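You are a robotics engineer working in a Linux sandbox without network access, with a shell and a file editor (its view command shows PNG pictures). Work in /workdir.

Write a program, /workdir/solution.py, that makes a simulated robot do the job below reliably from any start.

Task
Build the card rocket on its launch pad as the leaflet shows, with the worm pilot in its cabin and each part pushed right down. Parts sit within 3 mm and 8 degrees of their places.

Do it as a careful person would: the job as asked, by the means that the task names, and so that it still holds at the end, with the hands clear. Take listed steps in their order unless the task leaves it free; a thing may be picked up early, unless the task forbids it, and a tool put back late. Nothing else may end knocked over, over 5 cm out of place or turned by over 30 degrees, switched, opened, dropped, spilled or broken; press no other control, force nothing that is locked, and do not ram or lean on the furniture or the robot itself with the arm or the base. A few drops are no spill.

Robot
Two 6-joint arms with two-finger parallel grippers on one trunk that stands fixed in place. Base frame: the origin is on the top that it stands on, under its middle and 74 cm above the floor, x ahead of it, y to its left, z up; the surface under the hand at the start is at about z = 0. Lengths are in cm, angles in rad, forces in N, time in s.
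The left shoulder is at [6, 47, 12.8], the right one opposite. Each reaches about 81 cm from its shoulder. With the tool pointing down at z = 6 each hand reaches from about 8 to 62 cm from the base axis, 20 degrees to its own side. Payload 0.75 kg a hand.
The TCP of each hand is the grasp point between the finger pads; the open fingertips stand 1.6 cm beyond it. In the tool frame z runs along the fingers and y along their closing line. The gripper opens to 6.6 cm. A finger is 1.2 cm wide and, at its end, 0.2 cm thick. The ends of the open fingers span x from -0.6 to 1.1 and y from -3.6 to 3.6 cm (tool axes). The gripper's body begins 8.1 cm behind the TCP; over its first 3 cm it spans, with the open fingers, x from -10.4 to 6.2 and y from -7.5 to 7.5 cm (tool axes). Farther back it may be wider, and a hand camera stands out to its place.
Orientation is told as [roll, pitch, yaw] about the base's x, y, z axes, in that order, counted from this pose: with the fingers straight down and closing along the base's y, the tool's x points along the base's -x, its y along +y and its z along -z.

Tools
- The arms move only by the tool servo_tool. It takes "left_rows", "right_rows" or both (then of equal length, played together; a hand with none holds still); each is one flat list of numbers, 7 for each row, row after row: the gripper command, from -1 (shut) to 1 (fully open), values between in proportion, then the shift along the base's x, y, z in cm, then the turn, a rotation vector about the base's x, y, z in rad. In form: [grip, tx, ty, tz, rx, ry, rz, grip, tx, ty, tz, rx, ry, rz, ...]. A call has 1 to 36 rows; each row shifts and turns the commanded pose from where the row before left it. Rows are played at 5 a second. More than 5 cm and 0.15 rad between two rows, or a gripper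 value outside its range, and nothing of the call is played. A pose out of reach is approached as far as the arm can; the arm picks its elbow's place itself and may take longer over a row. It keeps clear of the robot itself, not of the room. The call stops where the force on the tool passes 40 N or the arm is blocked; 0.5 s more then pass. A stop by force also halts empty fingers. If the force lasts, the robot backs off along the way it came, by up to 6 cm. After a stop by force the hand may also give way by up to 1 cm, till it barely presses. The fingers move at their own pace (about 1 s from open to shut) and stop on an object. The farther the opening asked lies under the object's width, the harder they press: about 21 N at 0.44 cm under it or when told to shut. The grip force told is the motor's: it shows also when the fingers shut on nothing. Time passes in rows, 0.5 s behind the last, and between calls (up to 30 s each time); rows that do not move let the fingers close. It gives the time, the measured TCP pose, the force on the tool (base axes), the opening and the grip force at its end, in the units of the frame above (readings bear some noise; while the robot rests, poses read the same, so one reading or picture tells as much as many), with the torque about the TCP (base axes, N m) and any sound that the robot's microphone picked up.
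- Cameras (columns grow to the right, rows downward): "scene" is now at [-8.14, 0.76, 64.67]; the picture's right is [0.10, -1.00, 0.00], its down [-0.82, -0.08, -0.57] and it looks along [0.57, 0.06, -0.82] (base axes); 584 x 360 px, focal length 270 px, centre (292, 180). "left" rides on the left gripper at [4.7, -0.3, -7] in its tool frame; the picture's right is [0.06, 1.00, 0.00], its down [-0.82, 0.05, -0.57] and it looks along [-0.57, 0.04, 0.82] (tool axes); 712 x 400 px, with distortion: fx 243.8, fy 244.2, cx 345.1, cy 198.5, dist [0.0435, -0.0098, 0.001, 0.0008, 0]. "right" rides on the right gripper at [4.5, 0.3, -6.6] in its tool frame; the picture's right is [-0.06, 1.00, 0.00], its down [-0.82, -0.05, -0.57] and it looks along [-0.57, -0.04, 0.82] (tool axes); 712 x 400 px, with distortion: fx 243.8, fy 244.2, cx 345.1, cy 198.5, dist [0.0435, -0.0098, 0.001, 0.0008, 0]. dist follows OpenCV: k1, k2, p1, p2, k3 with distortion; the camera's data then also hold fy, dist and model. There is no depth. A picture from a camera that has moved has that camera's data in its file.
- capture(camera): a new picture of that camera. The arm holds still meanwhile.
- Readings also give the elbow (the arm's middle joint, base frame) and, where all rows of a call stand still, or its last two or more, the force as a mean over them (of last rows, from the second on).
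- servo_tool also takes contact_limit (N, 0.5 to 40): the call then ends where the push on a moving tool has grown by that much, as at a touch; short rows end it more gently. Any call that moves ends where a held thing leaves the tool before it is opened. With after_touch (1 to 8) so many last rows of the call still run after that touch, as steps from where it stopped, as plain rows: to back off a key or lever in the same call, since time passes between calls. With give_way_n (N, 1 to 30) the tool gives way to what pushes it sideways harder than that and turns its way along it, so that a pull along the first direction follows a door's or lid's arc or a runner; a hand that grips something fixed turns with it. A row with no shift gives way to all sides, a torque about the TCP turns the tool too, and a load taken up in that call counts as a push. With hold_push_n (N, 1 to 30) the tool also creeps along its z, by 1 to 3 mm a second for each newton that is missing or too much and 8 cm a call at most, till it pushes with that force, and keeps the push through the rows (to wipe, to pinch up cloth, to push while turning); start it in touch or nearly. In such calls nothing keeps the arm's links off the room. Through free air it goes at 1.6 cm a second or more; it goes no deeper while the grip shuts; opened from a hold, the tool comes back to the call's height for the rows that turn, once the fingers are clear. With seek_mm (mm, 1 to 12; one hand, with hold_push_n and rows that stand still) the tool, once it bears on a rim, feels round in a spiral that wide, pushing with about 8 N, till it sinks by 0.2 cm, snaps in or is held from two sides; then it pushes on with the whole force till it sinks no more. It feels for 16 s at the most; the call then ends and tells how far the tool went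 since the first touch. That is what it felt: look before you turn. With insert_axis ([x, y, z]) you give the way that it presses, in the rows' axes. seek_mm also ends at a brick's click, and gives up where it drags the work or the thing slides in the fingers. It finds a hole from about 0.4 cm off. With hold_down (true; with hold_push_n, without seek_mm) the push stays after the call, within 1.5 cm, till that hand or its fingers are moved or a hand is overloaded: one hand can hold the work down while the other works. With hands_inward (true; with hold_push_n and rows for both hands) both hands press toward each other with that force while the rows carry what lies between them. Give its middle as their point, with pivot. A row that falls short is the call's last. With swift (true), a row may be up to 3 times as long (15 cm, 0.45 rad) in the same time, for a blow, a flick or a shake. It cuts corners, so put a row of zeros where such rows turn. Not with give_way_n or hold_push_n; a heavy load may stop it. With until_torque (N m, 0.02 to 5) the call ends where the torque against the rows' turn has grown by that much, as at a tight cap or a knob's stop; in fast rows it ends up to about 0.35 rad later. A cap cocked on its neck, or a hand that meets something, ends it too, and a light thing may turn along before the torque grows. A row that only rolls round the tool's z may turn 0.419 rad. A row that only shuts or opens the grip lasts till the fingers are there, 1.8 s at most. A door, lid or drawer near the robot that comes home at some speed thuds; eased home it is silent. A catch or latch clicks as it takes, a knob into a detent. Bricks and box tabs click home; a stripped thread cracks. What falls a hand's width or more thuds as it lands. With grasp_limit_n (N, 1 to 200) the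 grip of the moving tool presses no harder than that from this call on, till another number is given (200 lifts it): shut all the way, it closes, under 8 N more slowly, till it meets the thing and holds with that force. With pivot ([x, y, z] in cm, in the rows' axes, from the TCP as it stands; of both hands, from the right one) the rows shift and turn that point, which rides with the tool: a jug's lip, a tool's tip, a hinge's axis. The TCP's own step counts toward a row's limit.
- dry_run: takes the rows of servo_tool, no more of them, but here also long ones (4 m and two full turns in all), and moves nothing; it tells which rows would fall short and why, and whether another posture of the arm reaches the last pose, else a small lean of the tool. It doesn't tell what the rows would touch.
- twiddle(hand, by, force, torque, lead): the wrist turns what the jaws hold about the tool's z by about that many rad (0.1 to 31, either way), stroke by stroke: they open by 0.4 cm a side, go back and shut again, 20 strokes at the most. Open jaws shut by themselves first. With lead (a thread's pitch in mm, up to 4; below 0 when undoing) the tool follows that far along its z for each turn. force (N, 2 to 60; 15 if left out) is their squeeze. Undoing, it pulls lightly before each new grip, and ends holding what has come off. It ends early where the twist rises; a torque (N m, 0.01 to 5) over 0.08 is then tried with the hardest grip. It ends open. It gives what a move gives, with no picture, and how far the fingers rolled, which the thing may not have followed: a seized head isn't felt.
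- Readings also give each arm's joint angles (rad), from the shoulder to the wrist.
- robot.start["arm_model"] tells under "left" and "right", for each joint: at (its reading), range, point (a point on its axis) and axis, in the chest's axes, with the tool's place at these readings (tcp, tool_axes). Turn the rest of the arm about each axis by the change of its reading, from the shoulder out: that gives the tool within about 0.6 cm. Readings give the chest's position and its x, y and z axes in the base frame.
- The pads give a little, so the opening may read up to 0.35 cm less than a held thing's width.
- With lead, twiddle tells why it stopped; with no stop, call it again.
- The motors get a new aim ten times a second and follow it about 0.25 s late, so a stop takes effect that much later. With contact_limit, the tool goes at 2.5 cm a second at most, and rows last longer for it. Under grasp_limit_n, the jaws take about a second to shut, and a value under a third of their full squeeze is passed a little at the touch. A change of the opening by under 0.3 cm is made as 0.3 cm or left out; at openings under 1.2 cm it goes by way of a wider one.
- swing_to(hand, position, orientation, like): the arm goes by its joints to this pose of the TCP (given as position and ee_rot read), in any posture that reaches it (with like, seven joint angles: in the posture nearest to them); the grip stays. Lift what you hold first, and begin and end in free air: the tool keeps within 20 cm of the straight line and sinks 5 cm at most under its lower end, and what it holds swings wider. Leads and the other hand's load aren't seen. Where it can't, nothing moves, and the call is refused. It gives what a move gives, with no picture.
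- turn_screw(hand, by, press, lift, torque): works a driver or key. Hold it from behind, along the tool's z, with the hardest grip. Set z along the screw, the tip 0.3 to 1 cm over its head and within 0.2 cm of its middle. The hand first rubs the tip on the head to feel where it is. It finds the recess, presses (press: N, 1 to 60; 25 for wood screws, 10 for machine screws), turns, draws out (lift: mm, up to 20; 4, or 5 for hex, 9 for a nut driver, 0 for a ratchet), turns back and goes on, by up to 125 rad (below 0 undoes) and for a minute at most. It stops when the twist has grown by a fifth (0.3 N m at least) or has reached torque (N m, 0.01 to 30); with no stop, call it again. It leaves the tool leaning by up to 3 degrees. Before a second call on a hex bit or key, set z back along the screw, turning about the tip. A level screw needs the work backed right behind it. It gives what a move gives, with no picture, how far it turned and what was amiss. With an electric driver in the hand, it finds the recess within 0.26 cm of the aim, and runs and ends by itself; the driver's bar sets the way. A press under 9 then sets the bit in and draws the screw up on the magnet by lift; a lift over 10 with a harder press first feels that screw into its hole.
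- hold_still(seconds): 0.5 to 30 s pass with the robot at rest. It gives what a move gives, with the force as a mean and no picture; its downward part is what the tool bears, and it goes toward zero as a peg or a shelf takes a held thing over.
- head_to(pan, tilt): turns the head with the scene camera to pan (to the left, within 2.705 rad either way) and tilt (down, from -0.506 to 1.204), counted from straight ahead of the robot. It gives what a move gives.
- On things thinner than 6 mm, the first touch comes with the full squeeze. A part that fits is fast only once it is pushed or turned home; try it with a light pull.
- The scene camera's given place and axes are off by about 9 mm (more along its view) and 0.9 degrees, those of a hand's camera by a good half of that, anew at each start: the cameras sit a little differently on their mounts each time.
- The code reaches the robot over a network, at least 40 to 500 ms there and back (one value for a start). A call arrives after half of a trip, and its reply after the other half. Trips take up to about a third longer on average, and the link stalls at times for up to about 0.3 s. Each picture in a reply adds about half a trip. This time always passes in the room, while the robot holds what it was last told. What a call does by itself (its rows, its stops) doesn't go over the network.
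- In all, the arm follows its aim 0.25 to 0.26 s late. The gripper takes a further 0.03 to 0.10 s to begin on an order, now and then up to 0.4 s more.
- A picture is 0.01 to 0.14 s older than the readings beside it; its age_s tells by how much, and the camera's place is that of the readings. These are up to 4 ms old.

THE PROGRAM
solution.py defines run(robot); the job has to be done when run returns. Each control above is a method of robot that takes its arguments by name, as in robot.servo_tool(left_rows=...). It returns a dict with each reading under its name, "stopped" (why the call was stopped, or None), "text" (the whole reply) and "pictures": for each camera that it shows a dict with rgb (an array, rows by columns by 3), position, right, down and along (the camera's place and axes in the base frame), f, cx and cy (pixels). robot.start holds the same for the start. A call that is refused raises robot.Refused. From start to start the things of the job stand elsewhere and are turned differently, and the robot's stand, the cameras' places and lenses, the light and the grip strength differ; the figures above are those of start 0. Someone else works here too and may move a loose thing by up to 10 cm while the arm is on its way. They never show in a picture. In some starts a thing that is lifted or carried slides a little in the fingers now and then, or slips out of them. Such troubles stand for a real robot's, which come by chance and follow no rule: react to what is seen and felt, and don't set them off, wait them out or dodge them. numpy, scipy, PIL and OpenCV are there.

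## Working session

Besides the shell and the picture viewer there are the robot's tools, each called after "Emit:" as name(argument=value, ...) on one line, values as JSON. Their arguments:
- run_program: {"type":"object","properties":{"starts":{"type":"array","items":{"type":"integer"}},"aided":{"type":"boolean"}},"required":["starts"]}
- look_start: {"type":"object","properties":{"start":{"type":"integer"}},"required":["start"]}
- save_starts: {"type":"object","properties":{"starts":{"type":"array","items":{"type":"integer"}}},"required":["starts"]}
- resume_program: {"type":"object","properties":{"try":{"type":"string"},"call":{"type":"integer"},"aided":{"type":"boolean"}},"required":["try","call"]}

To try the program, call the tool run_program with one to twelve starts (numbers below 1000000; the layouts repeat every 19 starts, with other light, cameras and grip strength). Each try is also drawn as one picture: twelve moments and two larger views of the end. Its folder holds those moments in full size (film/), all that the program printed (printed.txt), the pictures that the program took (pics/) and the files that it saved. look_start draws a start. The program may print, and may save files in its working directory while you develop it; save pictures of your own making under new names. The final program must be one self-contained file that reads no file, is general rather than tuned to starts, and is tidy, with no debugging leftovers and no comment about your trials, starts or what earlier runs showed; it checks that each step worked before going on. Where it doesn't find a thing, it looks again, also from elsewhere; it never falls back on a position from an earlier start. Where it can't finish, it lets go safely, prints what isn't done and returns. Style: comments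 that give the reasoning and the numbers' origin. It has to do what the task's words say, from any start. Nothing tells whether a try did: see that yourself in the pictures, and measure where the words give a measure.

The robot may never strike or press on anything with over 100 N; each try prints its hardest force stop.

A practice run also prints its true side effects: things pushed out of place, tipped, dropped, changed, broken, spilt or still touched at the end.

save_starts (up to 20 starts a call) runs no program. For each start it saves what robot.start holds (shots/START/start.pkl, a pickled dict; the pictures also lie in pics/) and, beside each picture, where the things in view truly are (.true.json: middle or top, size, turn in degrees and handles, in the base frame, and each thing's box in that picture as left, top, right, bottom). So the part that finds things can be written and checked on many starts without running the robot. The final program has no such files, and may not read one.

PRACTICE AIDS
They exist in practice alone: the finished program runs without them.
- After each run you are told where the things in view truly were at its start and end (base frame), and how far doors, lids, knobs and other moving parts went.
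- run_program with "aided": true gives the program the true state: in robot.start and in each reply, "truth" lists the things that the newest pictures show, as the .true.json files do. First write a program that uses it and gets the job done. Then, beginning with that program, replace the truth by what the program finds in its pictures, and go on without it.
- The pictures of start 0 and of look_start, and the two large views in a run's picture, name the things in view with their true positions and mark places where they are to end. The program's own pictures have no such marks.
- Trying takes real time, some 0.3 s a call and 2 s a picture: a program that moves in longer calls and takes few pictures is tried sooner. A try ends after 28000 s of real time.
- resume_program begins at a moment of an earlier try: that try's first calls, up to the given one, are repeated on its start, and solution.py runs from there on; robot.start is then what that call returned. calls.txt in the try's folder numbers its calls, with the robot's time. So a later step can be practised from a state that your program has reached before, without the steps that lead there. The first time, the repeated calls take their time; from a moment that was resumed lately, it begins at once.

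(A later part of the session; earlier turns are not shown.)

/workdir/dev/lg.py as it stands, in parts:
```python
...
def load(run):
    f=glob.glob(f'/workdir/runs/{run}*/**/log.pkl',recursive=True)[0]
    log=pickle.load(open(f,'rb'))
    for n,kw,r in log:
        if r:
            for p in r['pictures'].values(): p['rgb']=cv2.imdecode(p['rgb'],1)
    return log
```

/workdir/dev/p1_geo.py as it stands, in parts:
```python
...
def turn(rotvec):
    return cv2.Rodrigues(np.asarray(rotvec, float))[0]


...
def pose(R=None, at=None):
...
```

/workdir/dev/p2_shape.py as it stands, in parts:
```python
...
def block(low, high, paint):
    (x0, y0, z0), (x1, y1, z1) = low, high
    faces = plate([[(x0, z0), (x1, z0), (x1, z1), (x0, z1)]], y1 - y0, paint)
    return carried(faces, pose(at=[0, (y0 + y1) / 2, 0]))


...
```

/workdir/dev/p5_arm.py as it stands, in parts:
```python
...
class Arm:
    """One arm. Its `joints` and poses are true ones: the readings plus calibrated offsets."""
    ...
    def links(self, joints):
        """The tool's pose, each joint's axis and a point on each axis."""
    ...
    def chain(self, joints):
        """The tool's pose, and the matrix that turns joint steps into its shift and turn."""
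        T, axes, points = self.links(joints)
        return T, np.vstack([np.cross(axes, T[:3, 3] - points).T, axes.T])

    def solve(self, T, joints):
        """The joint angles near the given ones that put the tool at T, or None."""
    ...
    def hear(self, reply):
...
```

```bash
cd /workdir/dev; cat p8_job.py e7.py rec.py kit.py lg.py rp.py mk.sh t43.py t44.py
```

```text
# ---------------------------------------------------------------- building

GRIP_FORCE = 10         # holds every part, and dents none of the card tubes
BACK_OFF = 6.0          # along the fingers: their tips are then clear of the tallest part


class Builder(Survey):
    """Takes each part, brings it over the rocket and pushes it home."""

    def grasps(self, part):
        """Poses of the tool in a part's frame: across it, and pitched about the closing line."""
        if part.round:
            # One of them closes level, however the part is tilted.
            yaws = heading(part.pose[2, :3]) + np.arange(24) * math.pi / 12
        else:
            yaws = [0, math.pi]
        for yaw, pitch in itertools.product(yaws, np.arange(-9, 10) * 0.1):
            T = tool_pose([0, 0, 0], yaw, pitch)
            yield shifted(T, part.pinch * Z - apply(T, PINCH))

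    def seats(self, part):
        """The poses in which a part is right down in its place."""
        period = part.period or math.pi / 6
        return [self.pad.pose @ part.seat @ pose(turn(k * period * Z))
                for k in range(round(2 * math.pi / period))]

    @staticmethod
    def opening_for(part):
        return min(part.width + 2.2, FULL_OPENING)

    @staticmethod
    def effort(arm, T):
        """How awkward a pose is; the best points down, a little outward, on a bent arm."""
        out = level(arm.azimuth(T[:3, 3]))
        return (length(T[:3, 2] - unit(0.2 * out - Z)) ** 2 + 0.06 * (1 + T[:3, 0] @ out) ** 2
                + 2 * T[2, 1] ** 2 + max(arm.stretch(T) - 54, 0) ** 2 / 100)

    def room_at(self, arm, part, T, solids, rise):
        """The open hand's least room at a pose, backed off from it, and lifted from it."""
        points, joints, least = hand_points(self.opening_for(part)), None, np.inf
        for U in (T, T @ pose(at=-BACK_OFF * Z), shifted(T, rise * Z)):
            joints = arm.posture(U, joints)
            if joints is None:
                return -np.inf
            # Brushing the table does no harm, and the hand sees its height well.
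            least = min(least, arm.room(joints, points, solids),
                        clearance(apply(U, points), self.ground()) + 0.5)
        return least

    def plan(self, part, places):
        """The best arm, grasp and place for taking a part to one of some places, or None."""
        options = []
        for arm, grasp in itertools.product(self.arms, self.grasps(part)):
            take = part.pose @ grasp
            if take[2, 2] < -0.5 and abs(take[2, 1]) < 0.4 and arm.stretch(take) < 58.5:
                effort = self.effort(arm, take)
                options += [(effort + self.effort(arm, place @ grasp), arm, grasp, place)
                            for place in places if arm.stretch(place @ grasp) < 58.5]
        around = self.obstacles([part])
        beside = self.obstacles([part] + self.built)
        best, takes = (np.inf, None), {}
        for effort, arm, grasp, place in sorted(options, key=first):
            if effort > best[0]:
                break
            key = arm.side, grasp.tobytes()
            if key not in takes:
                takes[key] = self.room_at(arm, part, part.pose @ grasp, around, 3.0)
            room = takes[key]
            if room > 0.5:
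                room = min(room, self.room_at(arm, part, place @ grasp, beside, self.rise(part)))
            effort += max(2 - room, 0) ** 2 / 4
            if room > 0.5 and effort < best[0]:
                best = effort, (arm, grasp, place)
                chosen = room
        if best[1]:
            arm, grasp, place = best[1]
            LOG('plan', part.name, arm.side, best[0], 'room', chosen, 'take', (part.pose @ grasp)[:3, 2], 'put', (place @ grasp)[:3, 2], (place @ grasp)[:3, 0], len(options), len(takes))
        return best[1]

    def rise(self, part):
        """How far above its seat a part passes over all that is built."""
        tops = [p.seat[2, 3] + 2 * p.half[2] for p in self.built]
        return max([PAD_HEIGHT] + tops) - part.seat[2, 3] + 2.0

    def free_spots(self, part):
        """Places on the mat where a part can stand with room all round, the handiest first."""
        spots = apply(self.board, [(x, y, MAT_TOP) for x in np.arange(-22, 0, 3.0)
                                   for y in np.arange(-18, 19, 3.0)])
        solids = self.obstacles([part])
        room = np.array([clearance(spot[None] + Z, solids) for spot in spots])
        cost = np.linalg.norm(spots - part.centre, axis=1) - 8 * np.minimum(room, 7)
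        return [spots[k] for k in np.argsort(cost) if room[k] > part.half[0] + 1.5]

    def check_load(self, arm, view):
        """See how a part sits in the fingers."""
        part, held = arm.load
        if not max(part.width - 0.6, 0.12) < arm.opening < part.width + 0.5:
            raise Trouble(f"the {part.name} is not in the fingers")
        if not part.round:
            return                      # its own camera sees a card edge on
        tries = []
        for slid, pitch in [(0, 0), (0.6, 0), (0, 0.25), (0, -0.25), (1.2, 0)]:
            T = turned(shifted(held, slid * Z), pitch * Y, PINCH)
            body = Body(part.shape, view.tool @ T, loose(0.3, 0.12, yaw=0.1 * part.marked))
            fit = Fit([view], [body], reaches=(12, 8, 5, 3, 2, 2))
            tries.append((fit.found(body), inverse(view.tool) @ fit.pose(body)))
            if tries[-1][0] > 0.7:
                break
        share, now = max(tries, key=first)
        LOG('in hand', share, gap(held, now), arm.opening)
        if share > 0.4:
            arm.load = part, now

    def pick(self, arm, part, grasp):
        self.park(self.other(arm))
        arm.set_opening(self.opening_for(part))
        joints = arm.posture(part.pose @ grasp)
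        self.go(arm, arm.posture(part.pose @ grasp @ pose(at=-BACK_OFF * Z), joints))
        # A last look, in this arm's own reckoning: the part may have been moved meanwhile.
        view = arm.look()
        for earlier in part.views:
            earlier.spread = loose(0.15, 0.005)
        body = Body(part.shape, part.pose,
                    loose(0.3, 0.05, yaw=0.1 * (part.marked or not part.round)))
        fit = Fit([view] + part.views, [body], self.bodies([part]), spacing=2.0)
        LOG('hover', fit.found(body, view), gap(part.pose, fit.pose(body)))
        if fit.found(body, view) < 0.4:
            raise Trouble(f"the {part.name} is no longer where it was")
        part.pose = fit.pose(body)
        take = part.pose @ grasp
        arm.move(take @ pose(at=-2 * Z))
        arm.move(take, 0.6)
        miss = arm.settle(take, 0.1)
        arm.set_opening(0, grasp_limit_n=GRIP_FORCE)
        LOG('took', miss, arm.opening)
        arm.relax()
        # The fingers centre what they shut on, and turn a card square to them.
        held = inverse(arm.tool) @ part.pose
        held = turned(held, gap(held, inverse(grasp))[3:] * [1, 0, not part.round], PINCH)
        arm.load = part, shifted(held, -apply(held, part.pinch * Z)[1] * Y)
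        arm.move(shifted(arm.tool, 3.0 * Z), 0.6)
        self.check_load(arm, arm.look())

    def let_go(self, arm):
        part, held = arm.load
        arm.relax()
        part.pose, arm.load = arm.tool @ held, None
        arm.set_opening(self.opening_for(part))
        arm.move(arm.tool @ pose(at=-BACK_OFF * Z), 1.0)

    def stand_up(self, part):
        """Stand a part on a free spot, to take it anew from there."""
        for spot in self.free_spots(part)[:12]:
            plan = self.plan(part, [pose(turn(k * math.pi / 6 * Z), spot) for k in range(12)])
            if plan:
                break
        else:
            raise Trouble(f"the {part.name} cannot be taken where it lies")
        arm, grasp, place = plan
        self.pick(arm, part, grasp)
        self.go(arm, arm.posture(shifted(place, 3 * Z) @ grasp))
        self.check_load(arm, arm.look())
        goal = self.lined_up(arm, place)
        arm.settle(shifted(goal, 1.0 * Z), 0.2)
        arm.move(shifted(goal, -0.1 * Z), 0.3)
        self.let_go(arm)

    @staticmethod
    def lined_up(arm, place):
        """The tool's pose that puts its load in a place, with the least turn that will do."""
        part, held = arm.load
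        spun = gap(place, arm.tool @ held)[5]
        spun -= wrap(spun, part.period) if part.period else 0
        return turned(place, spun * Z) @ inverse(held)

    def post_watcher(self, arm, part, put):
        """The other hand's camera watches the joint from the side."""
        watcher = self.other(arm)
        watcher.set_opening(FULL_OPENING)
        joint = apply(self.pad.pose @ part.seat, (min(part.touch, 3) + 1) * Z)
        way = [solid for rise in (0, self.rise(part)) for solid in hand_solids(shifted(put, rise * Z))]
        # It should look across the carrying hand's own line of sight.
        yaws = watcher.azimuth(joint) + np.linspace(-0.7, 0.7, 15)
        yaw = max(yaws, key=lambda a: min(abs(level(a) @ put[:3, 1]), 0.8)
                  - 0.2 * (a - watcher.azimuth(joint)) ** 2)
        self.aim(watcher, joint, 18, yaw, 0.85, more=way)

    def measure(self, arm, part, T, reaches):
        """Fit the rocket and a part near pose T in both hands' pictures.

        Returns the part's pose and its seat's, as this arm reckons, and the share found.
        """
        own, side = arm.look(), self.other(arm).look()
        side.spread = loose(0.2, 0.01)
        pad = Body(self.pad.plain, self.pad.pose, loose(0.3, 0.005, yaw=0.02))
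        rocket = [Body(p.shape, p.pose, carrier=pad) for p in self.built]
        if rocket:
            rocket[-1].spread = loose(0.06, 0.005)
        body = Body(part.shape, T, loose(0.3, 0.08, yaw=0.08 * bool(part.period)))
        hiding = [Body(FITTINGS, self.board), Body(HAND, own.tool)]
        hiding += [Body(*finger) for finger in arm.fingers(own.tool)]
        fit = Fit([own, side], [pad] + rocket + [body], hiding, reaches)
        seat = fit.pose(pad) @ part.seat
        if self.built and self.built[-1].round:
            seat[:2, 3] = apply(fit.pose(rocket[-1]), self.built[-1].middle)[:2]
        top = rocket[-1] if rocket else pad
        LOG('measure', *['%.2f/%d' % (fit.found(b, v), len(fit.hits(b, v))) for b in (pad, top, body) for v in (own, side)],
            'pad', gap(self.pad.pose, fit.pose(pad)), 'part', gap(T, fit.pose(body)), 'side', gap(side.pose, fit.pose(side)))
        if max(fit.found(pad), fit.found(top)) < 0.5:
            raise Trouble("the rocket is no longer where it was")
        self.move_pad(fit.pose(pad))
        self.last = own, side, fit
        return fit.pose(body), seat, fit.found(body), own.tool

    def insert(self, arm, put):
        part = arm.load[0]
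        self.post_watcher(arm, part, put)
        self.go(arm, arm.posture(shifted(put, self.rise(part) * Z)))
        self.check_load(arm, arm.look())
        for height in (self.rise(part) - 1, part.touch + 0.5, part.touch + 0.5):
            now, seat, share, tool = self.measure(arm, part, arm.tool @ arm.load[1], (10, 6, 4, 2, 2))
            arm.load = part, inverse(tool) @ now
            goal = self.lined_up(arm, seat)
            LOG('off', gap(goal, arm.tool))
            arm.move(shifted(goal, height * Z), 0.6)
            LOG('settled', arm.settle(shifted(goal, height * Z), 0.05, apply(arm.load[1], 0 * Z)))
        force, stuck = 0, 0
        for _ in range(60):
            height = (arm.tool[:3, 3] - goal[:3, 3])[2]
            arm.push(shifted(goal, max(height - 0.3, -0.3) * Z), force)
            gained = height - (arm.tool[:3, 3] - goal[:3, 3])[2]
            LOG('push', force, gap(goal, arm.tool), arm.force)
            if gained < 0.08:
                force += 2
            if force > 12 or height < -0.6:
                break
        self.let_go(arm)
        now, seat, share, tool = self.measure(arm, part, part.pose, (10, 6, 4, 2, 2))
        LOG('placed', part.name, share, gap(seat, now), TRUE(self, part))
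        part.pose = now
        self.built.append(part)

    def add(self, part):
        for _ in range(3):
            try:
                self.locate(part)
                plan = self.plan(part, self.seats(part))
                if not plan:
                    self.stand_up(part)
                    continue
                arm, grasp, place = plan
                self.pick(arm, part, grasp)
                self.insert(arm, place @ grasp)
                return
            except Trouble as trouble:
                LOG('TROUBLE', trouble)
                if any(arm.load for arm in self.arms):
                    raise
        raise Trouble(f"the {part.name} is not in place")


def TRUE(S,part):
    T={}
    for n,kw,r in S.robot.log[-8:]:
        if r.get('truth'): T=r['truth']
    pad=[t for t in T if t['name']=='launch pad']; ts=[t for t in T if t['name'] in part.name]
    if not pad or not ts: return None
    return [((np.array(t['centre'])-pad[0]['centre']-part.seat[:3,3]-part.middle+[0,0,1.5]).round(2).tolist(),t['yaw']-pad[0]['yaw'],t['tilt']) for t in ts]
def run(robot):
    robot=Rec(robot)
    try:
        S=Builder(robot); S.prepare(); LOG('pad',S.pad.pose[:3,3],math.degrees(heading(S.pad.pose[:,0])),robot.truth.get('launch pad'))
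        for p in S.parts: S.add(p)
        S.look_round()
    except Exception:
        import traceback; LOG(traceback.format_exc())
    finally: robot.save()
_OUT=[]
def LOG(*a):
    import sys,time
    np.set_printoptions(precision=3,suppress=True,linewidth=220)
    a=[round(float(v),3) if isinstance(v,(float,np.floating)) else v for v in a]
    if _OUT: print('[%d]'%len(_OUT[1].log),*a,file=_OUT[0],flush=True)
    else: print(*a)
class Rec:
    "development only: keeps every call and reply"
    def __init__(s,robot):
        s._r=robot; s.start=robot.start; s.Refused=robot.Refused; s.log=[('start',{},s._slim(robot.start))]; s.truth={}
        s._note_truth(robot.start); _OUT[:]=[open('out.txt','w'),s]
    def _note_truth(s,r):
        for t in r.get('truth',[]): s.truth[t['name']+(str(int(t['centre'][1]<s.mid(r))) if t['name']=='fin card' else '')]=t
    def mid(s,r): return 0
    def _slim(s,r):
        r=dict(r); r['pictures']={k:{kk:(cv2.imencode('.png',np.ascontiguousarray(vv))[1] if kk=='rgb' else vv) for kk,vv in v.items()} for k,v in r.get('pictures',{}).items()}
        return r
    def __getattr__(s,n):
        f=getattr(s._r,n)
        def g(**kw):
            r=f(**kw); s.log.append((n,kw,s._slim(r))); s._note_truth(r); return r
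        return g
    def save(s):
        import pickle
        pickle.dump(s.log,open('log.pkl','wb'))
import sys,glob,json,pickle,time; sys.path.insert(0,'/workdir/dev')
from lg import load
for f in sorted(glob.glob('/workdir/dev/p[0-9]_*.py'))+['/workdir/dev/rec.py']: exec(compile(open(f).read(),f,'exec'))
np.set_printoptions(precision=3,suppress=True,linewidth=200)
def draw(view,outlines,k=3,box=None,pad=25,gamma=0.8,text=None):
    pts=np.concatenate([o.at for o in outlines]+[np.zeros((0,2))])
    if box is None and len(pts):
        lo=np.maximum(pts.min(0)-pad,0).astype(int); hi=np.minimum(pts.max(0)+pad,view.size).astype(int)
    elif box is None: lo,hi=np.zeros(2,int),view.size; k=0.5
    else: lo,hi=np.array(box[:2]),np.array(box[2:])
    im=(255*(view.rgb[lo[1]:hi[1],lo[0]:hi[0],::-1]/255)**gamma).astype(np.uint8)
    im=cv2.resize(im,None,fx=k,fy=k,interpolation=cv2.INTER_CUBIC)
    for o in outlines:
        w=getattr(o,'weight',np.ones(len(o.at))); off=getattr(o,'offset',np.zeros(len(o.at)))
        for p,ww,oo,c in zip(o.at,w,off,o.crease):
            q=((p-lo+0.5)*k-0.5)
            col=((255,255,0) if c else (0,255,0)) if ww>0.2*(0.5 if c else 1) and abs(oo)<1 else (255,0,255)
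            cv2.circle(im,tuple(np.rint(q*16).astype(int)),14,col,-1,cv2.LINE_AA,4)
    im=(im[::-1,::-1] if view.size[0]>600 else im).copy()
    if text: cv2.putText(im,text,(2,11),0,.4,(0,0,0),3); cv2.putText(im,text,(2,11),0,.4,(0,255,255),1)
    return im
def sheet(ims,name='/workdir/v/a.png',W=1500):
    rows=[];cur=[];w=0
    for im in ims:
        if cur and w+im.shape[1]>W: rows.append(cur);cur=[];w=0
        cur.append(im);w+=im.shape[1]
    rows.append(cur)
    W=max(sum(i.shape[1] for i in r) for r in rows)
    out=[]
    for r in rows:
        h=max(i.shape[0] for i in r); a=np.zeros((h,W,3),np.uint8); x=0
        for i in r: a[:i.shape[0],x:x+i.shape[1]]=i; x+=i.shape[1]
        out.append(a)
    cv2.imwrite(name,np.vstack(out))
def truth_of(r):
    T={}
    for t in r['truth']: T.setdefault(t['name'],[]).append(t)
    return T
class Replay:
    "plays a log back to the program: same calls in the same order"
    class Refused(Exception): pass
    def __init__(s,log): s.log=[e for e in log if e[0]!='note']; s.start=log[0][2]; s.i=0
    def __getattr__(s,n):
        def g(**kw):
            s.i+=1
            if s.i>=len(s.log) or s.log[s.i][0]!=n: raise EOFError('log ends or differs at %d'%s.i)
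            return s.log[s.i][2]
        return g
import pickle,cv2,numpy as np,glob
def load(run):
    f=glob.glob(f'/workdir/runs/{run}*/**/log.pkl',recursive=True)[0]
    log=pickle.load(open(f,'rb'))
    for n,kw,r in log:
        if r:
            for p in r['pictures'].values(): p['rgb']=cv2.imdecode(p['rgb'],1)
    return log
"rp.py RUN : replay a log through the present pieces and experiment"
from kit import *
import kit,traceback
exec(open('/workdir/dev/'+(sys.argv[2] if len(sys.argv)>2 else 'e7.py')).read(),kit.__dict__)
import os; os.chdir('/tmp')
log=load(sys.argv[1]); kit.Rec.save=lambda s:None
kit.run(Replay(log))
#!/bin/bash
# mk.sh experiment.py : pieces + recorder + experiment -> solution.py
cd /workdir/dev; cat p[0-9]_*.py rec.py "$@" > ../solution.py; python3 -c "import ast;ast.parse(open('../solution.py').read())"
from kit import *
import kit,os
exec(open('/workdir/dev/e7.py').read(),kit.__dict__)
run_,lo,hi=sys.argv[1],int(sys.argv[2]),int(sys.argv[3])
log=load(run_); os.chdir('/tmp'); kit.Rec.save=lambda s:None
R=Replay(log); f0=Arm.follow; np.set_printoptions(precision=1,suppress=True,linewidth=220)
def follow(s,path):
    if R.i>hi: raise EOFError
    q0=s.joints; lag0=s.lag.copy(); T0=s.tool; f0(s,path)
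    if R.i>=lo:
        F=lambda v:' '.join('%5.1f'%x for x in v)
        print(R.i+1,s.side[0],len(path),'want',F((path[-1]-q0)*1e3),'| err',F((s.joints-path[-1])*1e3),'| lag0',F(lag0*1e3),'| lag',F(s.lag*1e3),'| mm',F(gap(s.chain(path[-1])[0],s.tool)[:3]*10))
    kit.last=s
Arm.follow=follow
kit.run(R)
print(kit.last.trail*1e3)
from kit import *
log=load(sys.argv[1]); side=sys.argv[2]; lo,hi=int(sys.argv[3]),int(sys.argv[4])
class R0: pass
r=R0(); r.start=log[0][2]; a=Arm(r,side); C=a.chain(a.read)[0]; qc=a.read.copy()
F=lambda v:' '.join('%6.1f'%x for x in v)
for i,(n,kw,rep) in enumerate(log):
    if n!='servo_tool' or side+'_rows' not in kw: continue
    rows=np.reshape(kw[side+'_rows'],(-1,7)); q0=a.read.copy(); c0=qc.copy()
    for row in rows: C=pose(turn(row[4:])@C[:3,:3],C[:3,3]+row[1:4])
    a.hear(rep); qc=a.solve(C,a.read)
    if lo<=i<=hi: print('%3d %2d'%(i+1,len(rows)),'cmd',F((qc-c0)*1e3),'| moved',F((a.read-q0)*1e3),'| lag',F((qc-a.read)*1e3))
```

```bash
cd /workdir/dev; grep -v -E "spot|sight|trail|fingers|there|spin" ../runs/015_start0/out.txt | cut -c1-200 | head -120
```

```text
[42] calib 14 [0.058 0.068 0.069 0.005 0.005 0.003] [0.027 0.028 0.035 0.002 0.002 0.001]
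[42] left [-0.008  0.422 -0.242 -0.11   1.233 -3.113] [ 0.008  0.203  0.182 -0.007  0.002  0.   ]
[42] right [-0.356  0.083  0.163  0.634  0.916  2.891] [ 0.185  0.303 -1.601  0.002  0.002  0.002]
[42] head 0.981 0.807 [-1.06  -0.25   0.765  0.003  0.011  0.007]
[42] grain [ 20.473 143.717]
[42] pad [33.403 -0.207  0.9  ] 90.896 {'name': 'launch pad', 'centre': [33.6, -0.2, 2.4], 'size': [15.0, 15.0, 3.0], 'yaw': -89.0, 'tilt': 0, 'foot_top_z': [0.9, 3.9]}
[46] inspect red fin card 0.975 [19.831  7.583  3.674] 0.244
[48] inspect red fin card 0.951 [19.802  7.588  3.697] 0.521
[48] plan red fin card left 0.165 room 1.228 take [-0.005 -0.195 -0.981] put [ 0.003 -0.199 -0.98 ] [-0.015  0.98  -0.199] 68 9
[51] hover 0.645 [-0.031 -0.045  0.028 -0.001 -0.004 -0.002]
[58] took [ 0.021  0.041 -0.124] 0.25
[67] measure 0.96/380 0.96/191 0.96/380 0.96/191 0.98/126 0.79/125 pad [-0.03  -0.087 -0.043  0.001  0.004 -0.001] part [-0.035 -0.151 -0.07  -0.004  0.013 -0.002] side [ 0.04  -0.138 -0.043  0.003  0
[67] off [ 0.328  0.388  3.08  -0.006  0.011  0.001]
[73] settled [-0.072 -0.08   0.1  ]
[75] measure 0.95/393 0.96/179 0.95/393 0.96/179 0.93/123 0.85/119 pad [-0.     0.015  0.016  0.    -0.     0.   ] part [ 0.018 -0.113  0.045 -0.005  0.006 -0.003] side [ 0.023 -0.14  -0.046  0.002  0
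[75] off [-0.053  0.025  2.756  0.001  0.008 -0.001]
[81] settled [-0.089  0.272 -0.241]
[83] measure 0.94/402 0.94/175 0.94/402 0.94/175 0.95/134 0.75/115 pad [-0.007 -0.006 -0.001  0.    -0.002  0.   ] part [ 0.134 -0.024 -0.063  0.006 -0.018  0.005] side [-0.005 -0.147 -0.094  0.003 -0
[83] off [-0.082  0.072  1.941  0.005 -0.018  0.002]
[89] settled [ 0.104 -0.191  0.274]
[90] push 0 [ 0.149  0.085  2.6   -0.001 -0.005  0.007] [-1.3  4.6  0.2]
[91] push 2 [ 0.174 -0.018  2.589 -0.004 -0.008  0.003] [ 1.7 -1.5  2.1]
[92] push 4 [-0.017  0.275  2.007  0.01  -0.    -0.002] [ 1.9 -1.6  3.8]
[93] push 4 [ 0.007  0.3    1.669  0.015  0.    -0.002] [-3.4  4.8  1.2]
[94] push 4 [-0.046  0.062  1.302  0.004 -0.005 -0.003] [ 2.8 -7.5  5.8]
[95] push 4 [-0.038  0.061  1.21  -0.002 -0.009 -0.002] [ 4.4 -9.7 12.9]
[96] push 4 [-0.047  0.06   1.201 -0.002 -0.008 -0.002] [-1.6 -0.5  5.7]
[97] push 6 [-0.056  0.068  1.201 -0.002 -0.008 -0.003] [-0.8 -2.4  9.7]
[98] push 8 [-0.057  0.073  1.191  0.001 -0.007 -0.005] [-4.4  2.5  6.1]
[99] push 10 [-0.055  0.077  1.19   0.002 -0.009 -0.006] [-1.7 -2.6 10.5]
[100] push 12 [-0.077  0.085  1.142  0.007 -0.015 -0.01 ] [ 2.2 -8.2 14.4]
[105] measure 0.85/337 0.97/207 0.85/337 0.97/207 0.66/124 0.83/84 pad [ 0.044  0.095  0.029 -0.001  0.001  0.   ] part [ 0.046 -0.072 -0.263 -0.008  0.01   0.008] side [ 0.074 -0.1   -0.035  0.003  0
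[105] placed red fin card 0.731 [-0.001 -0.05   0.861 -0.    -0.005 -0.002] [([0.0, -0.1, 0.9], 0.0, 1), ([-13.3, -8.3, -0.9], 0.0, 0)]
[111] inspect orange fin card 0.857 [20.033 -8.382  3.681] 0.451
[113] inspect orange fin card 0.86 [20.013 -8.381  3.684] 0.24
[113] plan orange fin card right 0.091 room 1.628 take [-0.004  0.195 -0.981] put [ 0.196  0.004 -0.981] [-0.981 -0.015 -0.196] 71 3
[116] hover 0.914 [-0.035 -0.018  0.045 -0.003 -0.005 -0.001]
[124] took [-0.087  0.055  0.093] 0.27
[133] measure 0.96/279 0.93/210 0.91/74 0.82/65 0.90/124 0.78/112 pad [ 0.007  0.006  0.023 -0.002 -0.002 -0.001] part [ 0.111 -0.092 -0.012 -0.005 -0.008 -0.001] side [ 0.039 -0.016 -0.075 -0.003 -0.
[133] off [ 0.17   0.358  6.394 -0.029 -0.03  -0.004]
[139] settled [-0.108 -0.056 -0.206]
[141] measure 0.99/273 0.93/204 0.96/74 0.83/53 0.95/124 0.81/107 pad [-0.014  0.004 -0.047  0.     0.003  0.002] part [ 0.047 -0.016 -0.004  0.001 -0.001  0.   ] side [ 0.056 -0.05  -0.087 -0.002  0.
[141] off [ 0.175 -0.012  5.642  0.001  0.006  0.005]
[147] settled [0.105 0.057 0.169]
[149] measure 0.96/273 0.93/199 0.92/85 0.84/51 0.88/127 0.81/116 pad [ 0.009 -0.001  0.025  0.001 -0.001 -0.001] part [ 0.044 -0.012 -0.01  -0.    -0.004  0.001] side [ 0.054 -0.045 -0.047 -0.002  0.
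[149] off [-0.101 -0.03   5.159 -0.006 -0.01   0.007]
[155] settled [0.    0.218 0.187]
[156] push 0 [-0.025 -0.017  5.641  0.     0.001 -0.005] [ 0.8 -0.4  1.3]
[157] push 2 [-0.153 -0.077  4.902 -0.004  0.004  0.001] [3.8 6.  1.9]
[158] push 2 [-0.285 -0.083  4.334 -0.004  0.006  0.001] [1.8 4.8 4.3]
[159] push 2 [-0.276 -0.057  4.014 -0.002  0.006  0.003] [2.7 4.5 2.1]
[160] push 2 [-0.255 -0.02   3.784  0.     0.004  0.002] [1.5 4.1 2.3]
[161] push 2 [-0.276 -0.079  3.573 -0.002  0.006  0.004] [2.1 4.6 2.3]
[162] push 2 [-0.305 -0.061  3.326 -0.001  0.006  0.002] [1.8 3.3 2.6]
[163] push 2 [-0.195 -0.024  3.291  0.002  0.     0.001] [3.8 4.8 9. ]
[164] push 4 [-0.164 -0.024  3.28   0.01   0.004 -0.002] [ 3.1  5.1 11.4]
[165] push 6 [-0.335 -0.037  3.234  0.009  0.012 -0.003] [-1.3 -2.7  9.1]
[166] push 8 [-0.465  0.     3.185  0.012  0.019 -0.003] [1.5 1.4 9. ]
[167] push 10 [-0.624 -0.026  3.149  0.01   0.024 -0.003] [ 0.2  0.3 10. ]
[168] push 12 [-0.958 -0.01   2.913  0.008  0.036 -0.003] [ 0.8  1.1 12.1]
[169] push 12 [-1.219 -0.049  2.279  0.001  0.044  0.001] [-0.8  3.3 13.8]
[170] push 12 [-1.134 -0.014  2.217  0.004  0.04  -0.003] [-0.4  3.3 16.7]
[175] measure 0.95/141 0.94/181 0.78/59 0.67/49 0.66/113 0.22/123 pad [-0.056 -0.047  0.007  0.001 -0.003  0.002] part [ 0.57   0.108 -0.058  0.048 -0.116 -0.005] side [-0.03  -0.123 -0.078 -0.001 -0.
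[175] placed orange fin card 0.432 [-0.753  0.129  2.171 -0.127 -0.081  3.129] [([-0.1, -0.1, 0.9], 0.0, 4), ([-0.8, -0.1, 2.7], -91.0, 20)]
[181] inspect slit tube 0.95 [28.702 25.31   4.092] 12.412
[183] inspect slit tube 0.925 [28.678 25.29   4.123] 12.293
[183] plan slit tube left 0.088 room 4.772 take [ 0.025 -0.306 -0.952] put [ 0.058 -0.081 -0.995] [-0.576  0.811 -0.099] 1020 1
[186] hover 0.92 [ 0.021 -0.066 -0.042 -0.001  0.007  0.028]
[194] took [ 0.169 -0.019  0.057] 4.54
[197] in hand 0.802 [-0.008  0.101  0.078 -0.02  -0.013 -0.019] 4.54
[201] in hand 0.766 [-0.207 -0.143 -0.302  0.027 -0.015  0.02 ] 4.54
[203] measure 0.97/176 0.87/143 0.32/66 0.10/158 0.67/287 0.73/156 pad [ 0.075  0.034 -0.038 -0.002  0.002 -0.002] part [ 0.019  0.07  -0.03  -0.002  0.005  0.012] side [ 0.269 -0.065  0.01   0.002  0
[203] off [ 0.614 -0.356  5.316 -0.037 -0.023  0.026]
[209] settled [-0.059  0.012 -0.025]
[211] measure 0.93/178 0.86/133 0.28/79 0.05/153 0.86/292 0.82/148 pad [-0.029 -0.012  0.014  0.    -0.001  0.   ] part [ 0.237 -0.251  0.082 -0.035 -0.037  0.   ] side [ 0.172 -0.06  -0.008  0.     0
[211] off [ 0.034  0.064  3.981 -0.031 -0.032 -0.002]
[217] settled [-0.057 -0.153  0.523]
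[219] measure 0.95/182 0.85/126 0.28/80 0.05/149 0.84/281 0.85/137 pad [ 0.021  0.006 -0.019  0.001  0.002  0.001] part [ 0.07  -0.047  0.028  0.     0.001 -0.007] side [ 0.12  -0.05  -0.025  0.001  0
[219] off [ 0.093  0.087  3.484  0.001  0.005 -0.011]
[225] settled [-0.053  0.135 -0.011]
[226] push 0 [-0.045 -0.107  2.735  0.005 -0.    -0.001] [-3.2  6.5 -1.9]
[227] push 0 [-0.059 -0.107  2.253  0.006 -0.    -0.001] [ 3.5 -4.2  3.5]
[228] push 0 [-0.129 -0.085  1.465  0.005  0.008 -0.001] [ 4.  -6.6  3. ]
[229] push 0 [-0.045 -0.057  0.883 -0.001  0.005 -0.   ] [ 5.4 -7.7 10.1]
[230] push 0 [-0.022 -0.061  0.872 -0.008 -0.     0.   ] [-0.3 -1.8  6.7]
[231] push 2 [-0.012 -0.051  0.881 -0.008 -0.001  0.   ] [-5.3  7.5  3.7]
[232] push 4 [-0.032  0.051  0.862 -0.005 -0.001 -0.001] [-4.8  7.6  4.4]
[233] push 6 [-0.038  0.054  0.864 -0.004 -0.001 -0.001] [ 2.3 -4.9 12.5]
[234] push 8 [-0.039  0.055  0.844 -0.003 -0.005 -0.001] [ 3.7 -4.9 14.9]
[235] push 10 [-0.118  0.132  0.703 -0.001 -0.002 -0.002] [-3.4  6.   9.8]
[236] push 10 [-0.138  0.141  0.694  0.001 -0.    -0.002] [-4.   6.3  9.4]
[237] push 12 [-0.221  0.229  0.059  0.003  0.006  0.004] [ 4.9 -6.3 15.6]
[238] push 12 [-0.211  0.228  0.048  0.003  0.006  0.004] [-1.8  3.5 13.5]
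[243] measure 0.93/255 0.86/126 0.23/91 0.05/116 0.80/222 0.90/170 pad [-0.022  0.018  0.004  0.001 -0.003  0.   ] part [ 0.139 -0.147  0.889 -0.     0.004 -0.005] side [ 0.148 -0.095 -0.067  0.003  0
[243] placed slit tube 0.842 [-0.057  0.068  0.902  0.009 -0.001  3.14 ] [([-0.1, 0.0, 0.9], 180.0, 0)]
[249] inspect cabin deck 0.92 [ 42.966 -14.918   2.627] 0.454
[251] inspect cabin deck 0.853 [ 42.875 -14.909   2.697] 0.166
[251] plan cabin deck right 0.002 room 2.066 take [ 0.175  0.094 -0.98 ] put [ 0.105  0.169 -0.98 ] [-0.526 -0.827 -0.199] 2783 1
[254] hover 0.925 [ 0.077  0.011 -0.128 -0.004 -0.009 -0.   ]
[262] took [-0.173  0.074 -0.074] 5.08
[265] in hand 0.806 [-0.018  0.016 -0.021 -0.01  -0.002  0.002] 5.08
[269] in hand 0.723 [ 0.032  0.013 -0.011 -0.004  0.014  0.001] 5.08
[271] measure 0.83/183 0.88/120 0.74/177 0.90/146 0.68/173 0.86/71 pad [ 0.007  0.034  0.026 -0.001 -0.002  0.001] part [-0.075 -0.077 -0.126 -0.002  0.003  0.   ] side [ 0.021  0.05  -0.107 -0.003 -0
[271] off [ 0.151  0.169  3.835  0.002  0.035 -0.   ]
[277] settled [-0.015  0.077 -0.004]
[279] measure 0.83/190 0.90/119 0.77/168 0.91/145 0.66/174 0.97/72 pad [0.008 0.001 0.004 0.001 0.002 0.003] part [-0.028  0.028 -0.013 -0.001  0.002 -0.   ] side [-0.002  0.025 -0.094 -0.004 -0.001  
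[279] off [-0.063 -0.028  2.402 -0.002 -0.007 -0.   ]
[285] settled [ 0.038 -0.001  0.115]
[287] measure 0.83/198 0.90/120 0.88/163 0.86/162 0.78/174 1.00/46 pad [-0.017 -0.008 -0.017 -0.    -0.    -0.001] part [-0.035 -0.016  0.004 -0.003 -0.002  0.   ] side [-0.051 -0.004 -0.111 -0.003 -0
[287] off [ 0.     0.076  1.922 -0.005 -0.002 -0.   ]
[293] settled [0.083 0.039 0.033]
[294] push 0 [0.107 0.139 1.973 0.005 0.005 0.003] [0.5 3.2 3.5]
[295] push 0 [ 0.219  0.109  1.812  0.003 -0.002  0.004] [1.6 2.4 3.4]
[296] push 0 [ 0.301  0.01   1.488 -0.003 -0.008  0.005] [2.2 3.7 2.7]
[297] push 0 [ 0.239  0.024  1.16  -0.003 -0.008  0.006] [2.  2.9 3.2]
[298] push 0 [ 0.094  0.076  0.949 -0.    -0.     0.006] [1.4 2.  2.6]
[299] push 0 [ 0.118  0.131  0.911  0.005 -0.003  0.006] [ 3.6  6.4 10.9]
[300] push 2 [ 0.104  0.094  0.899  0.013 -0.005  0.006] [ 4.4  9.  12.3]
[301] push 4 [ 0.089 -0.022  0.889  0.007 -0.004  0.006] [-0.3 -0.8  7.8]
[302] push 6 [ 0.068 -0.063  0.882  0.006 -0.003  0.006] [ 4.2  6.1 13.9]
```

```bash
cd /workdir/dev; python3 t44.py 015_start0 left 0 140
```

```text
  2 13 cmd -344.3 -741.3  841.3    0.1 -211.7 -915.1 | moved -352.1 -728.7  820.2   18.8 -194.1 -926.5 | lag    7.8  -12.6   21.1  -18.7  -17.6   11.3
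  5  8 cmd  450.6  352.3 -308.1  -18.9 -353.1    8.6 | moved  443.7  330.4 -285.5  -15.6 -362.8    0.1 | lag   14.7    9.3   -1.6  -22.1   -7.9   19.8
  6  4 cmd   30.7  -71.3  -19.0   58.2   46.1   59.1 | moved   32.9  -34.7  -31.1   51.1   52.5   58.6 | lag   12.6  -27.2   10.5  -14.9  -14.3   20.2
  7  4 cmd  -37.1   48.6   48.8  -59.6  -61.9  -58.9 | moved  -31.4    9.8   45.0  -48.9  -57.1  -51.7 | lag    6.9   11.6   14.3  -25.7  -19.2   13.0
  8  4 cmd   37.1  -48.6  -48.8   59.6   61.9   58.9 | moved   32.2  -20.3  -32.3   48.4   50.1   53.3 | lag   11.8  -16.7   -2.1  -14.5   -7.4   18.6
  9  4 cmd  -37.1   48.6   48.8  -59.6  -61.9  -58.9 | moved  -30.8   23.7   34.7  -51.4  -55.9  -51.6 | lag    5.6    8.3   12.0  -22.6  -13.4   11.2
 11 10 cmd  319.0  606.8 -734.2 -386.3  512.8  794.5 | moved  321.4  600.3 -704.3 -398.7  487.0  791.8 | lag    3.2   14.8  -18.0  -10.2   12.4   13.9
 13 19 cmd  -61.2 -853.2 1457.9 -525.3 -1287.3  500.5 | moved  -62.4 -833.2 1432.8 -501.2 -1275.3  471.4 | lag    4.4   -5.1    7.2  -34.3    0.4   43.0
 15  8 cmd -135.3  260.7 -241.4  456.1  -31.5 -952.9 | moved -135.1  234.9 -221.9  497.3  -28.6 -989.1 | lag    4.2   20.7  -12.3  -75.5   -2.5   79.3
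 17 17 cmd -374.5  675.8 -1302.9  869.8 1315.5 -1165.5 | moved -373.9  701.2 -1321.4  807.7 1331.8 -1075.2 | lag    3.6   -4.7    6.2  -13.5  -18.9  -11.0
 19  7 cmd  281.2 -100.5  145.2 -412.2 -146.2  864.2 | moved  273.4  -72.9  144.8 -400.6 -156.5  837.4 | lag   11.5  -32.3    6.6  -25.1   -8.6   15.8
 21 14 cmd -469.0 -789.6 1026.9  656.1 -512.3 -705.8 | moved -460.2 -801.6 1010.2  635.4 -485.0 -684.3 | lag    2.6  -20.4   23.3   -4.4  -35.9   -5.7
 23  7 cmd    8.2 -168.7  -63.4 -669.5  483.7  720.4 | moved  -10.3 -173.0  -52.2 -644.1  462.0  682.8 | lag   21.1  -16.1   12.2  -29.9  -14.2   31.9
 44  3 cmd   -0.0    0.0    0.0    0.0    0.0   -0.0 | moved   -4.2   -9.8   -7.1   -3.0    4.1    2.0 | lag   25.3   -6.3   19.3  -26.9  -18.3   29.9
 45 18 cmd 1021.6  404.4   71.2 -534.0 -437.5 1424.8 | moved 1049.2  375.9   92.7 -561.0 -447.3 1449.9 | lag   -2.2   22.1   -2.2    0.1   -8.4    4.8
 47 12 cmd -381.6   24.5  -48.0  577.7 -168.8 -1445.8 | moved -388.7   30.0  -41.6  597.0 -163.2 -1459.3 | lag    4.9   16.7   -8.6  -19.3  -13.9   18.3
 49  3 cmd    0.0   -0.0    0.0   -0.0    0.0    0.0 | moved   -1.7    0.9   -1.9    3.4   -2.2   -5.4 | lag    6.6   15.7   -6.7  -22.7  -11.8   23.6
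 50  3 cmd  -37.1  118.1 -135.4   73.1  135.9 -388.3 | moved  -33.8  114.4 -130.3   67.5  137.0 -375.8 | lag    3.3   19.5  -11.8  -17.1  -12.9   11.2
 52  3 cmd   16.3   72.1   47.5  -10.4 -121.6    9.0 | moved    4.5   69.6   29.4    2.4 -103.7   -8.2 | lag   15.1   21.9    6.3  -29.9  -30.8   28.4
 53  4 cmd   13.7   42.4   24.0  -10.1  -71.6   10.0 | moved   16.4   49.5   22.9   -4.8  -77.2    0.8 | lag   12.4   14.8    7.4  -35.1  -25.2   37.6
 54  1 cmd   -6.2  -30.2   -1.3    2.1    8.2  -12.0 | moved    0.9   -0.3    1.6   -2.4    5.5    1.2 | lag    5.3  -15.0    4.5  -30.7  -22.5   24.3
 55  1 cmd   -4.2   -4.5  -12.5   -0.2   12.9   -3.7 | moved   -3.6   -3.5   -0.3   -3.2    6.0   -1.5 | lag    4.7  -16.0   -7.7  -27.8  -15.6   22.1
 56  1 cmd    5.2    3.5  -10.0   -7.5   10.0   10.3 | moved   -0.5   -0.7  -10.3   -8.8   10.1    6.5 | lag   10.4  -11.9   -7.5  -26.4  -15.7   25.9
 57  1 cmd    0.8   -9.4   18.8   11.8  -19.6    3.0 | moved    1.3   -6.4    7.8   11.2  -11.8    0.3 | lag   10.0  -14.9    3.6  -25.7  -23.5   28.6
 58  3 cmd   -0.0    0.0   -0.0    0.0    0.0   -0.0 | moved    0.4   -1.5    1.0    0.8   -0.5   -0.1 | lag    9.6  -13.4    2.5  -26.5  -23.0   28.6
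 59  1 cmd   -0.3    5.3   -4.4   -1.3    5.1   -0.3 | moved   -0.0   -0.2   -0.0   -0.0    0.1    0.0 | lag    9.3   -7.9   -1.8  -27.8  -17.9   28.3
 60  5 cmd    0.0  -52.8  -54.1  -12.1   95.4   10.2 | moved   -1.0  -47.1  -48.6  -10.1   93.6    7.2 | lag   10.3  -13.6   -7.3  -29.8  -16.1   31.3
 64 14 cmd -195.4  444.9 -700.0   38.8  295.7 -189.1 | moved -202.7  418.8 -686.2   28.8  282.8 -178.8 | lag   17.6   12.6  -21.2  -19.7   -3.2   21.0
 68  1 cmd   14.1    9.7   -4.3  -19.8   -8.5   15.6 | moved   17.6   18.3  -19.4  -12.9    1.6    9.5 | lag   14.0    3.9   -6.1  -26.6  -13.2   27.1
 69  1 cmd   -6.0  -28.4   10.6    9.8   -2.4  -13.4 | moved    0.2    0.8   -2.4    3.4    1.1    0.6 | lag    7.8  -25.3    6.9  -20.3  -16.7   13.2
 70  1 cmd   -6.6   -9.5   13.9    4.9   -3.9   -7.3 | moved   -5.0   -1.0    9.2    1.7   -0.3   -5.6 | lag    6.1  -33.8   11.6  -17.1  -20.3   11.5
 71  1 cmd   -2.0   -1.1  -16.9   -0.0   13.4   -1.3 | moved   -0.5    0.4   -7.1    1.4   11.1   -1.6 | lag    4.6  -35.3    1.9  -18.5  -18.0   11.8
 72  1 cmd    6.8  -10.9   23.5  -17.7  -20.7   21.4 | moved    0.5   -9.0   14.9  -10.3  -17.5   11.6 | lag   11.0  -37.2   10.5  -26.0  -21.2   21.6
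 73  1 cmd    2.0   16.6  -11.7   -1.0    6.8    2.2 | moved    2.8   -0.3   -1.2   -2.1    3.6    6.8 | lag   10.1  -20.4   -0.0  -24.9  -18.0   17.1
 76  1 cmd    2.6   14.3   23.2   -9.0  -23.7    7.1 | moved    0.3   -0.8    9.4   -6.8  -15.8    0.0 | lag   12.4   -5.3   13.8  -27.1  -25.9   24.2
 77  1 cmd    1.8   -0.1    8.0   -0.2   -8.0    1.4 | moved    3.0   -0.0   13.2   -1.9   -8.7    2.7 | lag   11.2   -5.3    8.6  -25.4  -25.2   22.9
 78  1 cmd   -2.2    4.6  -16.6   -0.6   12.1    0.6 | moved    0.2    0.4   -4.5    0.8    5.7    0.1 | lag    8.8   -1.1   -3.5  -26.8  -18.9   23.3
 79  1 cmd   -2.5    5.6  -11.8    0.3    6.1   -5.6 | moved   -0.1    4.5  -21.6   -0.5   11.6   -0.2 | lag    6.4    0.0    6.4  -26.0  -24.4   17.9
 80  1 cmd   -0.9  -34.5   18.1    6.0  -15.0   -4.4 | moved   -0.4    1.1    2.8    1.8   -8.2   -1.6 | lag    5.8  -35.6   21.7  -21.8  -31.2   15.1
 81  1 cmd   -1.3   -9.2   24.0    3.6  -14.7   -2.4 | moved    0.2   -5.1   26.7   -0.2  -16.0   -0.8 | lag    4.3  -39.6   19.0  -17.9  -29.8   13.5
 84  1 cmd   -7.9   35.8  -25.6   21.1   23.5  -12.3 | moved   -7.0   -1.5   -3.9   20.7   12.2  -10.0 | lag    3.4   -2.3   -2.7  -17.5  -18.5   11.2
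 85  1 cmd   -0.9    8.0  -18.9   -2.9   11.0    3.1 | moved   -0.2    2.3  -20.4   -0.0   10.3   -0.1 | lag    2.7    3.3   -1.2  -20.3  -17.8   14.4
 86  1 cmd   -0.8  -32.5   21.0    2.8  -16.7   -5.5 | moved   -3.2    0.4    2.2    4.6   -6.2   -5.5 | lag    5.1  -29.6   17.7  -22.1  -28.2   14.4
 87  1 cmd    2.4   -6.0   20.4    2.8  -14.4   -3.8 | moved    0.0    0.4   23.1   -0.2  -14.8   -0.2 | lag    7.5  -36.0   14.9  -19.0  -27.9   10.8
 88  1 cmd    1.2   32.3  -22.3   -7.6   18.8   11.0 | moved    0.4   -1.4   -3.4    0.2    8.4    0.4 | lag    8.2   -2.2   -3.9  -26.8  -17.4   21.3
 89  1 cmd    0.3    6.8  -20.9   -0.6   14.1    1.6 | moved    0.0    0.8  -19.9   -0.3   15.7    0.1 | lag    8.4    3.8   -5.0  -27.2  -19.0   22.9
 90  2 cmd    1.9   -0.9    1.9   -4.6   -3.9    2.0 | moved    0.7    0.1   -1.1   -9.7   -0.7   11.0 | lag    9.6    2.8   -1.9  -22.0  -22.2   13.8
 91  2 cmd   -0.1    3.6    5.3    1.3    0.1   -7.4 | moved    0.6    1.1   -1.1    0.2   -3.9   -4.7 | lag    8.9    5.3    4.5  -21.0  -18.2   11.1
 92  2 cmd   -0.0    3.7    9.5   -3.1    4.3   -1.4 | moved    0.1    2.2   14.0   -0.1   -0.3   -4.7 | lag    8.8    6.8   -0.1  -23.9  -13.5   14.4
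 93  2 cmd    0.0    4.0    7.8   -2.7  -16.2    0.6 | moved    0.2    5.8    0.7   -2.4   -1.7    0.2 | lag    8.5    5.0    7.0  -24.2  -28.0   14.7
 94  2 cmd    0.0    2.3   12.6    0.2  -13.2   -0.8 | moved    2.9    0.8   12.4    1.8  -25.2   -0.5 | lag    5.7    6.5    7.3  -25.7  -16.0   14.5
 95  2 cmd   -2.4    2.7    7.7   -1.0   -6.9   -1.7 | moved   -0.1   -4.3   11.5    0.4  -14.4   -0.4 | lag    3.4   13.5    3.5  -27.1   -8.5   13.2
 96  2 cmd   -2.3    0.7   -1.2   -0.8   -2.7   -1.6 | moved   -0.0    0.1    0.2    0.5   -0.0   -0.1 | lag    1.0   14.2    2.0  -28.4  -11.2   11.7
 97  2 cmd   -0.2    4.0    1.9   -3.9    1.4   -0.5 | moved   -0.0   -0.2    0.3    0.3    0.2   -1.6 | lag    0.9   18.3    3.6  -32.5  -10.0   12.7
 98  2 cmd   -0.0    3.9    4.4   -3.9    1.7   -0.1 | moved    0.2    2.1   -3.7   -0.7    4.6   -0.7 | lag    0.7   20.1   11.8  -35.7  -12.9   13.3
 99  2 cmd   -0.0    3.8    6.9   -3.9    1.4    0.6 | moved    0.8    0.0   -0.2   -2.6    0.2    0.4 | lag   -0.2   23.8   18.9  -36.9  -11.7   13.4
100  2 cmd   -0.0    3.9    3.2   -3.9    1.7    0.1 | moved    2.6    0.4    0.4   -7.0   -0.1    0.2 | lag   -2.8   27.3   21.8  -33.8  -10.0   13.4
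101  1 cmd    7.2  -37.8  -18.4    9.4   -9.0    1.6 | moved   -0.1   -0.2   -0.0    0.2    0.1   -0.6 | lag    4.4  -10.4    3.4  -24.5  -19.0   15.6
102  3 cmd   -0.0    0.0   -0.0    0.0    0.0    0.0 | moved   -0.0   -0.2    0.1   -2.7   -1.8    0.0 | lag    4.4  -10.2    3.3  -21.9  -17.2   15.6
103  7 cmd  -11.3  -91.4  -88.6   -6.3  150.6    6.1 | moved  -10.5  -66.6  -84.3   -2.7  147.9    6.9 | lag    3.6  -35.0   -1.1  -25.5  -14.5   14.8
106 16 cmd -407.1 -906.5  796.6 -110.4  201.2  597.7 | moved -412.9 -928.5  771.9 -116.5  197.8  590.9 | lag    9.5  -12.9   23.7  -19.4  -11.1   21.6
128  3 cmd   -0.0   -0.0    0.0    0.0   -0.0   -0.0 | moved   -5.3   -9.7    7.1   -1.7    5.3    2.3 | lag   14.8   -3.2   16.6  -17.7  -16.4   19.3
129 16 cmd  654.7  384.0  445.6 -1813.9 -1151.6 2074.9 | moved  661.6  353.0  454.8 -1790.1 -1180.1 2045.3 | lag    7.9   27.7    7.4  -41.4   12.1   48.9
```

```bash
cd /workdir/dev; cat > t45.py <<'EOF'
"is the joint lag = friction + a constant Cartesian offset of the command + gravity?"
from kit import *
np.set_printoptions(precision=1,suppress=True,linewidth=200)
def data(run,side):
    log=load(run)
    class R0: pass
    r=R0(); r.start=log[0][2]; a=Arm(r,side); C=a.chain(a.read)[0]; qc=a.read.copy(); out=[]
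    for i,(n,kw,rep) in enumerate(log):
        if n!='servo_tool' or side+'_rows' not in kw: continue
        rows=np.reshape(kw[side+'_rows'],(-1,7)); q0=a.read.copy(); qs=[qc]
        for row in rows:
            C=pose(turn(row[4:])@C[:3,:3],C[:3,3]+row[1:4]); s=a.solve(C,qs[-1]); qs.append(qs[-1] if s is None else s)
        a.hear(rep); qc=a.solve(C,a.read)
        if rep['stopped'] or 'out of reach' in rep['text']: print('STOP',i)
        qs=np.array(qs); d=np.zeros(6)
        for j in range(6):   # monotone travel at the end
            st=np.diff(qs[:,j])[::-1]; st=st[np.abs(st)>1e-4]
            if len(st):
                k=np.argmax(np.r_[np.sign(st)!=np.sign(st[0]),True]); d[j]=st[:k].sum()
        out.append((i+1,a.read.copy(),qc-a.read,d,a.read-q0,rows[-1,0],len(rows)))
    return a,out
if __name__=='__main__':
  for run in sys.argv[1:]:
    for side in ('left','right'):
        a,D=data(run,side); A=[];y=[];tag=[]
        for i,q,lag,d,mv,g,n in D:
            T,J=a.chain(q); Ji=np.linalg.inv(J)@np.block([[np.eye(3),np.zeros((3,3))],[np.zeros((3,3)),T[:3,:3]]])
            _,ax,pts=a.links(q); P=[pts[2],pts[4],T[:3,3]-8*T[:3,2]]
            for j in range(6):
                if abs(d[j])>[.02,.07,.05,.03,.03,.03][j] and n>2:
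                    row=np.zeros(6+6+6+6); row[:6]=Ji[j]; row[6+j]=np.sign(d[j])
                    row[12+j]=np.cross(ax[j],P[2]-pts[j])[2]/100
                    if j in(1,2): row[18+j]=np.cross(ax[j],P[1]-pts[j])[2]/100
                    if j==1: row[18]=np.cross(ax[j],P[0]-pts[j])[2]/100
                    A.append(row);y.append(lag[j]);tag.append((i,j))
        A=np.array(A);y=np.array(y);tag=np.array(tag)
        x=least_squares(lambda x:np.r_[(A@x-y)*1e3,x*1e-1],np.zeros(24),loss='soft_l1',f_scale=2).x; res=(y-A@x)*1e3
        print(run,side,'b',x[:3]*10,x[3:6]*1e3,'h',x[6:12]*1e3,'g',x[12:]*1e3)
        print('  rms',[round(res[tag[:,1]==j].std(),1) for j in range(6)],'mad',[round(np.median(np.abs(res[tag[:,1]==j])),1) for j in range(6)],len(y))
EOF
python3 t45.py 015_start0 015_start3
```

```text
015_start0 left b [ 0.8 -1.3 -9. ] [-14.7   8.2  -3. ] h [ 4.5 17.8  9.   5.6  5.8  5.3] g [    -0.     128.1    -33.4    -18.8    -75.7 -63837.4     40.5   -100.4     55.       0.       0.       0. ]
  rms [np.float64(3.2), np.float64(3.7), np.float64(6.6), np.float64(7.6), np.float64(6.3), np.float64(7.6)] mad [np.float64(1.7), np.float64(2.4), np.float64(3.9), np.float64(2.9), np.float64(4.3), np.float64(2.1)] 209
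015_start0 right b [-0.1 -0.6 -7. ] [16.4 13.  -0.2] h [ 2.7 17.   7.8  5.8  4.7  6.2] g [  -0.    69.3   30.3   80.1   62.7 2906.5   47.   -52.4   -4.5    0.     0.     0. ]
  rms [np.float64(4.1), np.float64(5.8), np.float64(8.0), np.float64(9.6), np.float64(5.2), np.float64(9.7)] mad [np.float64(2.3), np.float64(3.1), np.float64(4.4), np.float64(1.9), np.float64(3.1), np.float64(3.3)] 235
015_start3 left b [  0.8  -1.8 -11.4] [-23.   12.4   1. ] h [ 3.7 19.1  8.   4.   7.   4.6] g [  0.   44.2  19.3  75.3  47.9 229.1  10.7   1.2 -10.1   0.    0.    0. ]
  rms [np.float64(3.1), np.float64(3.5), np.float64(4.1), np.float64(6.0), np.float64(3.7), np.float64(5.8)] mad [np.float64(1.5), np.float64(2.0), np.float64(2.6), np.float64(2.2), np.float64(3.0), np.float64(2.2)] 197
015_start3 right b [ 0.8  0.9 -3.7] [ 6.8 14.1 -0.2] h [ 5.4 15.7  9.3  3.4  5.6  6.1] g [  0.   43.9  25.6 114.5  51.7   0.1 -22.    4.3 -12.5   0.    0.    0. ]
  rms [np.float64(3.4), np.float64(3.2), np.float64(4.0), np.float64(3.8), np.float64(3.7), np.float64(5.9)] mad [np.float64(2.4), np.float64(1.7), np.float64(2.5), np.float64(3.1), np.float64(2.5), np.float64(4.0)] 275
```

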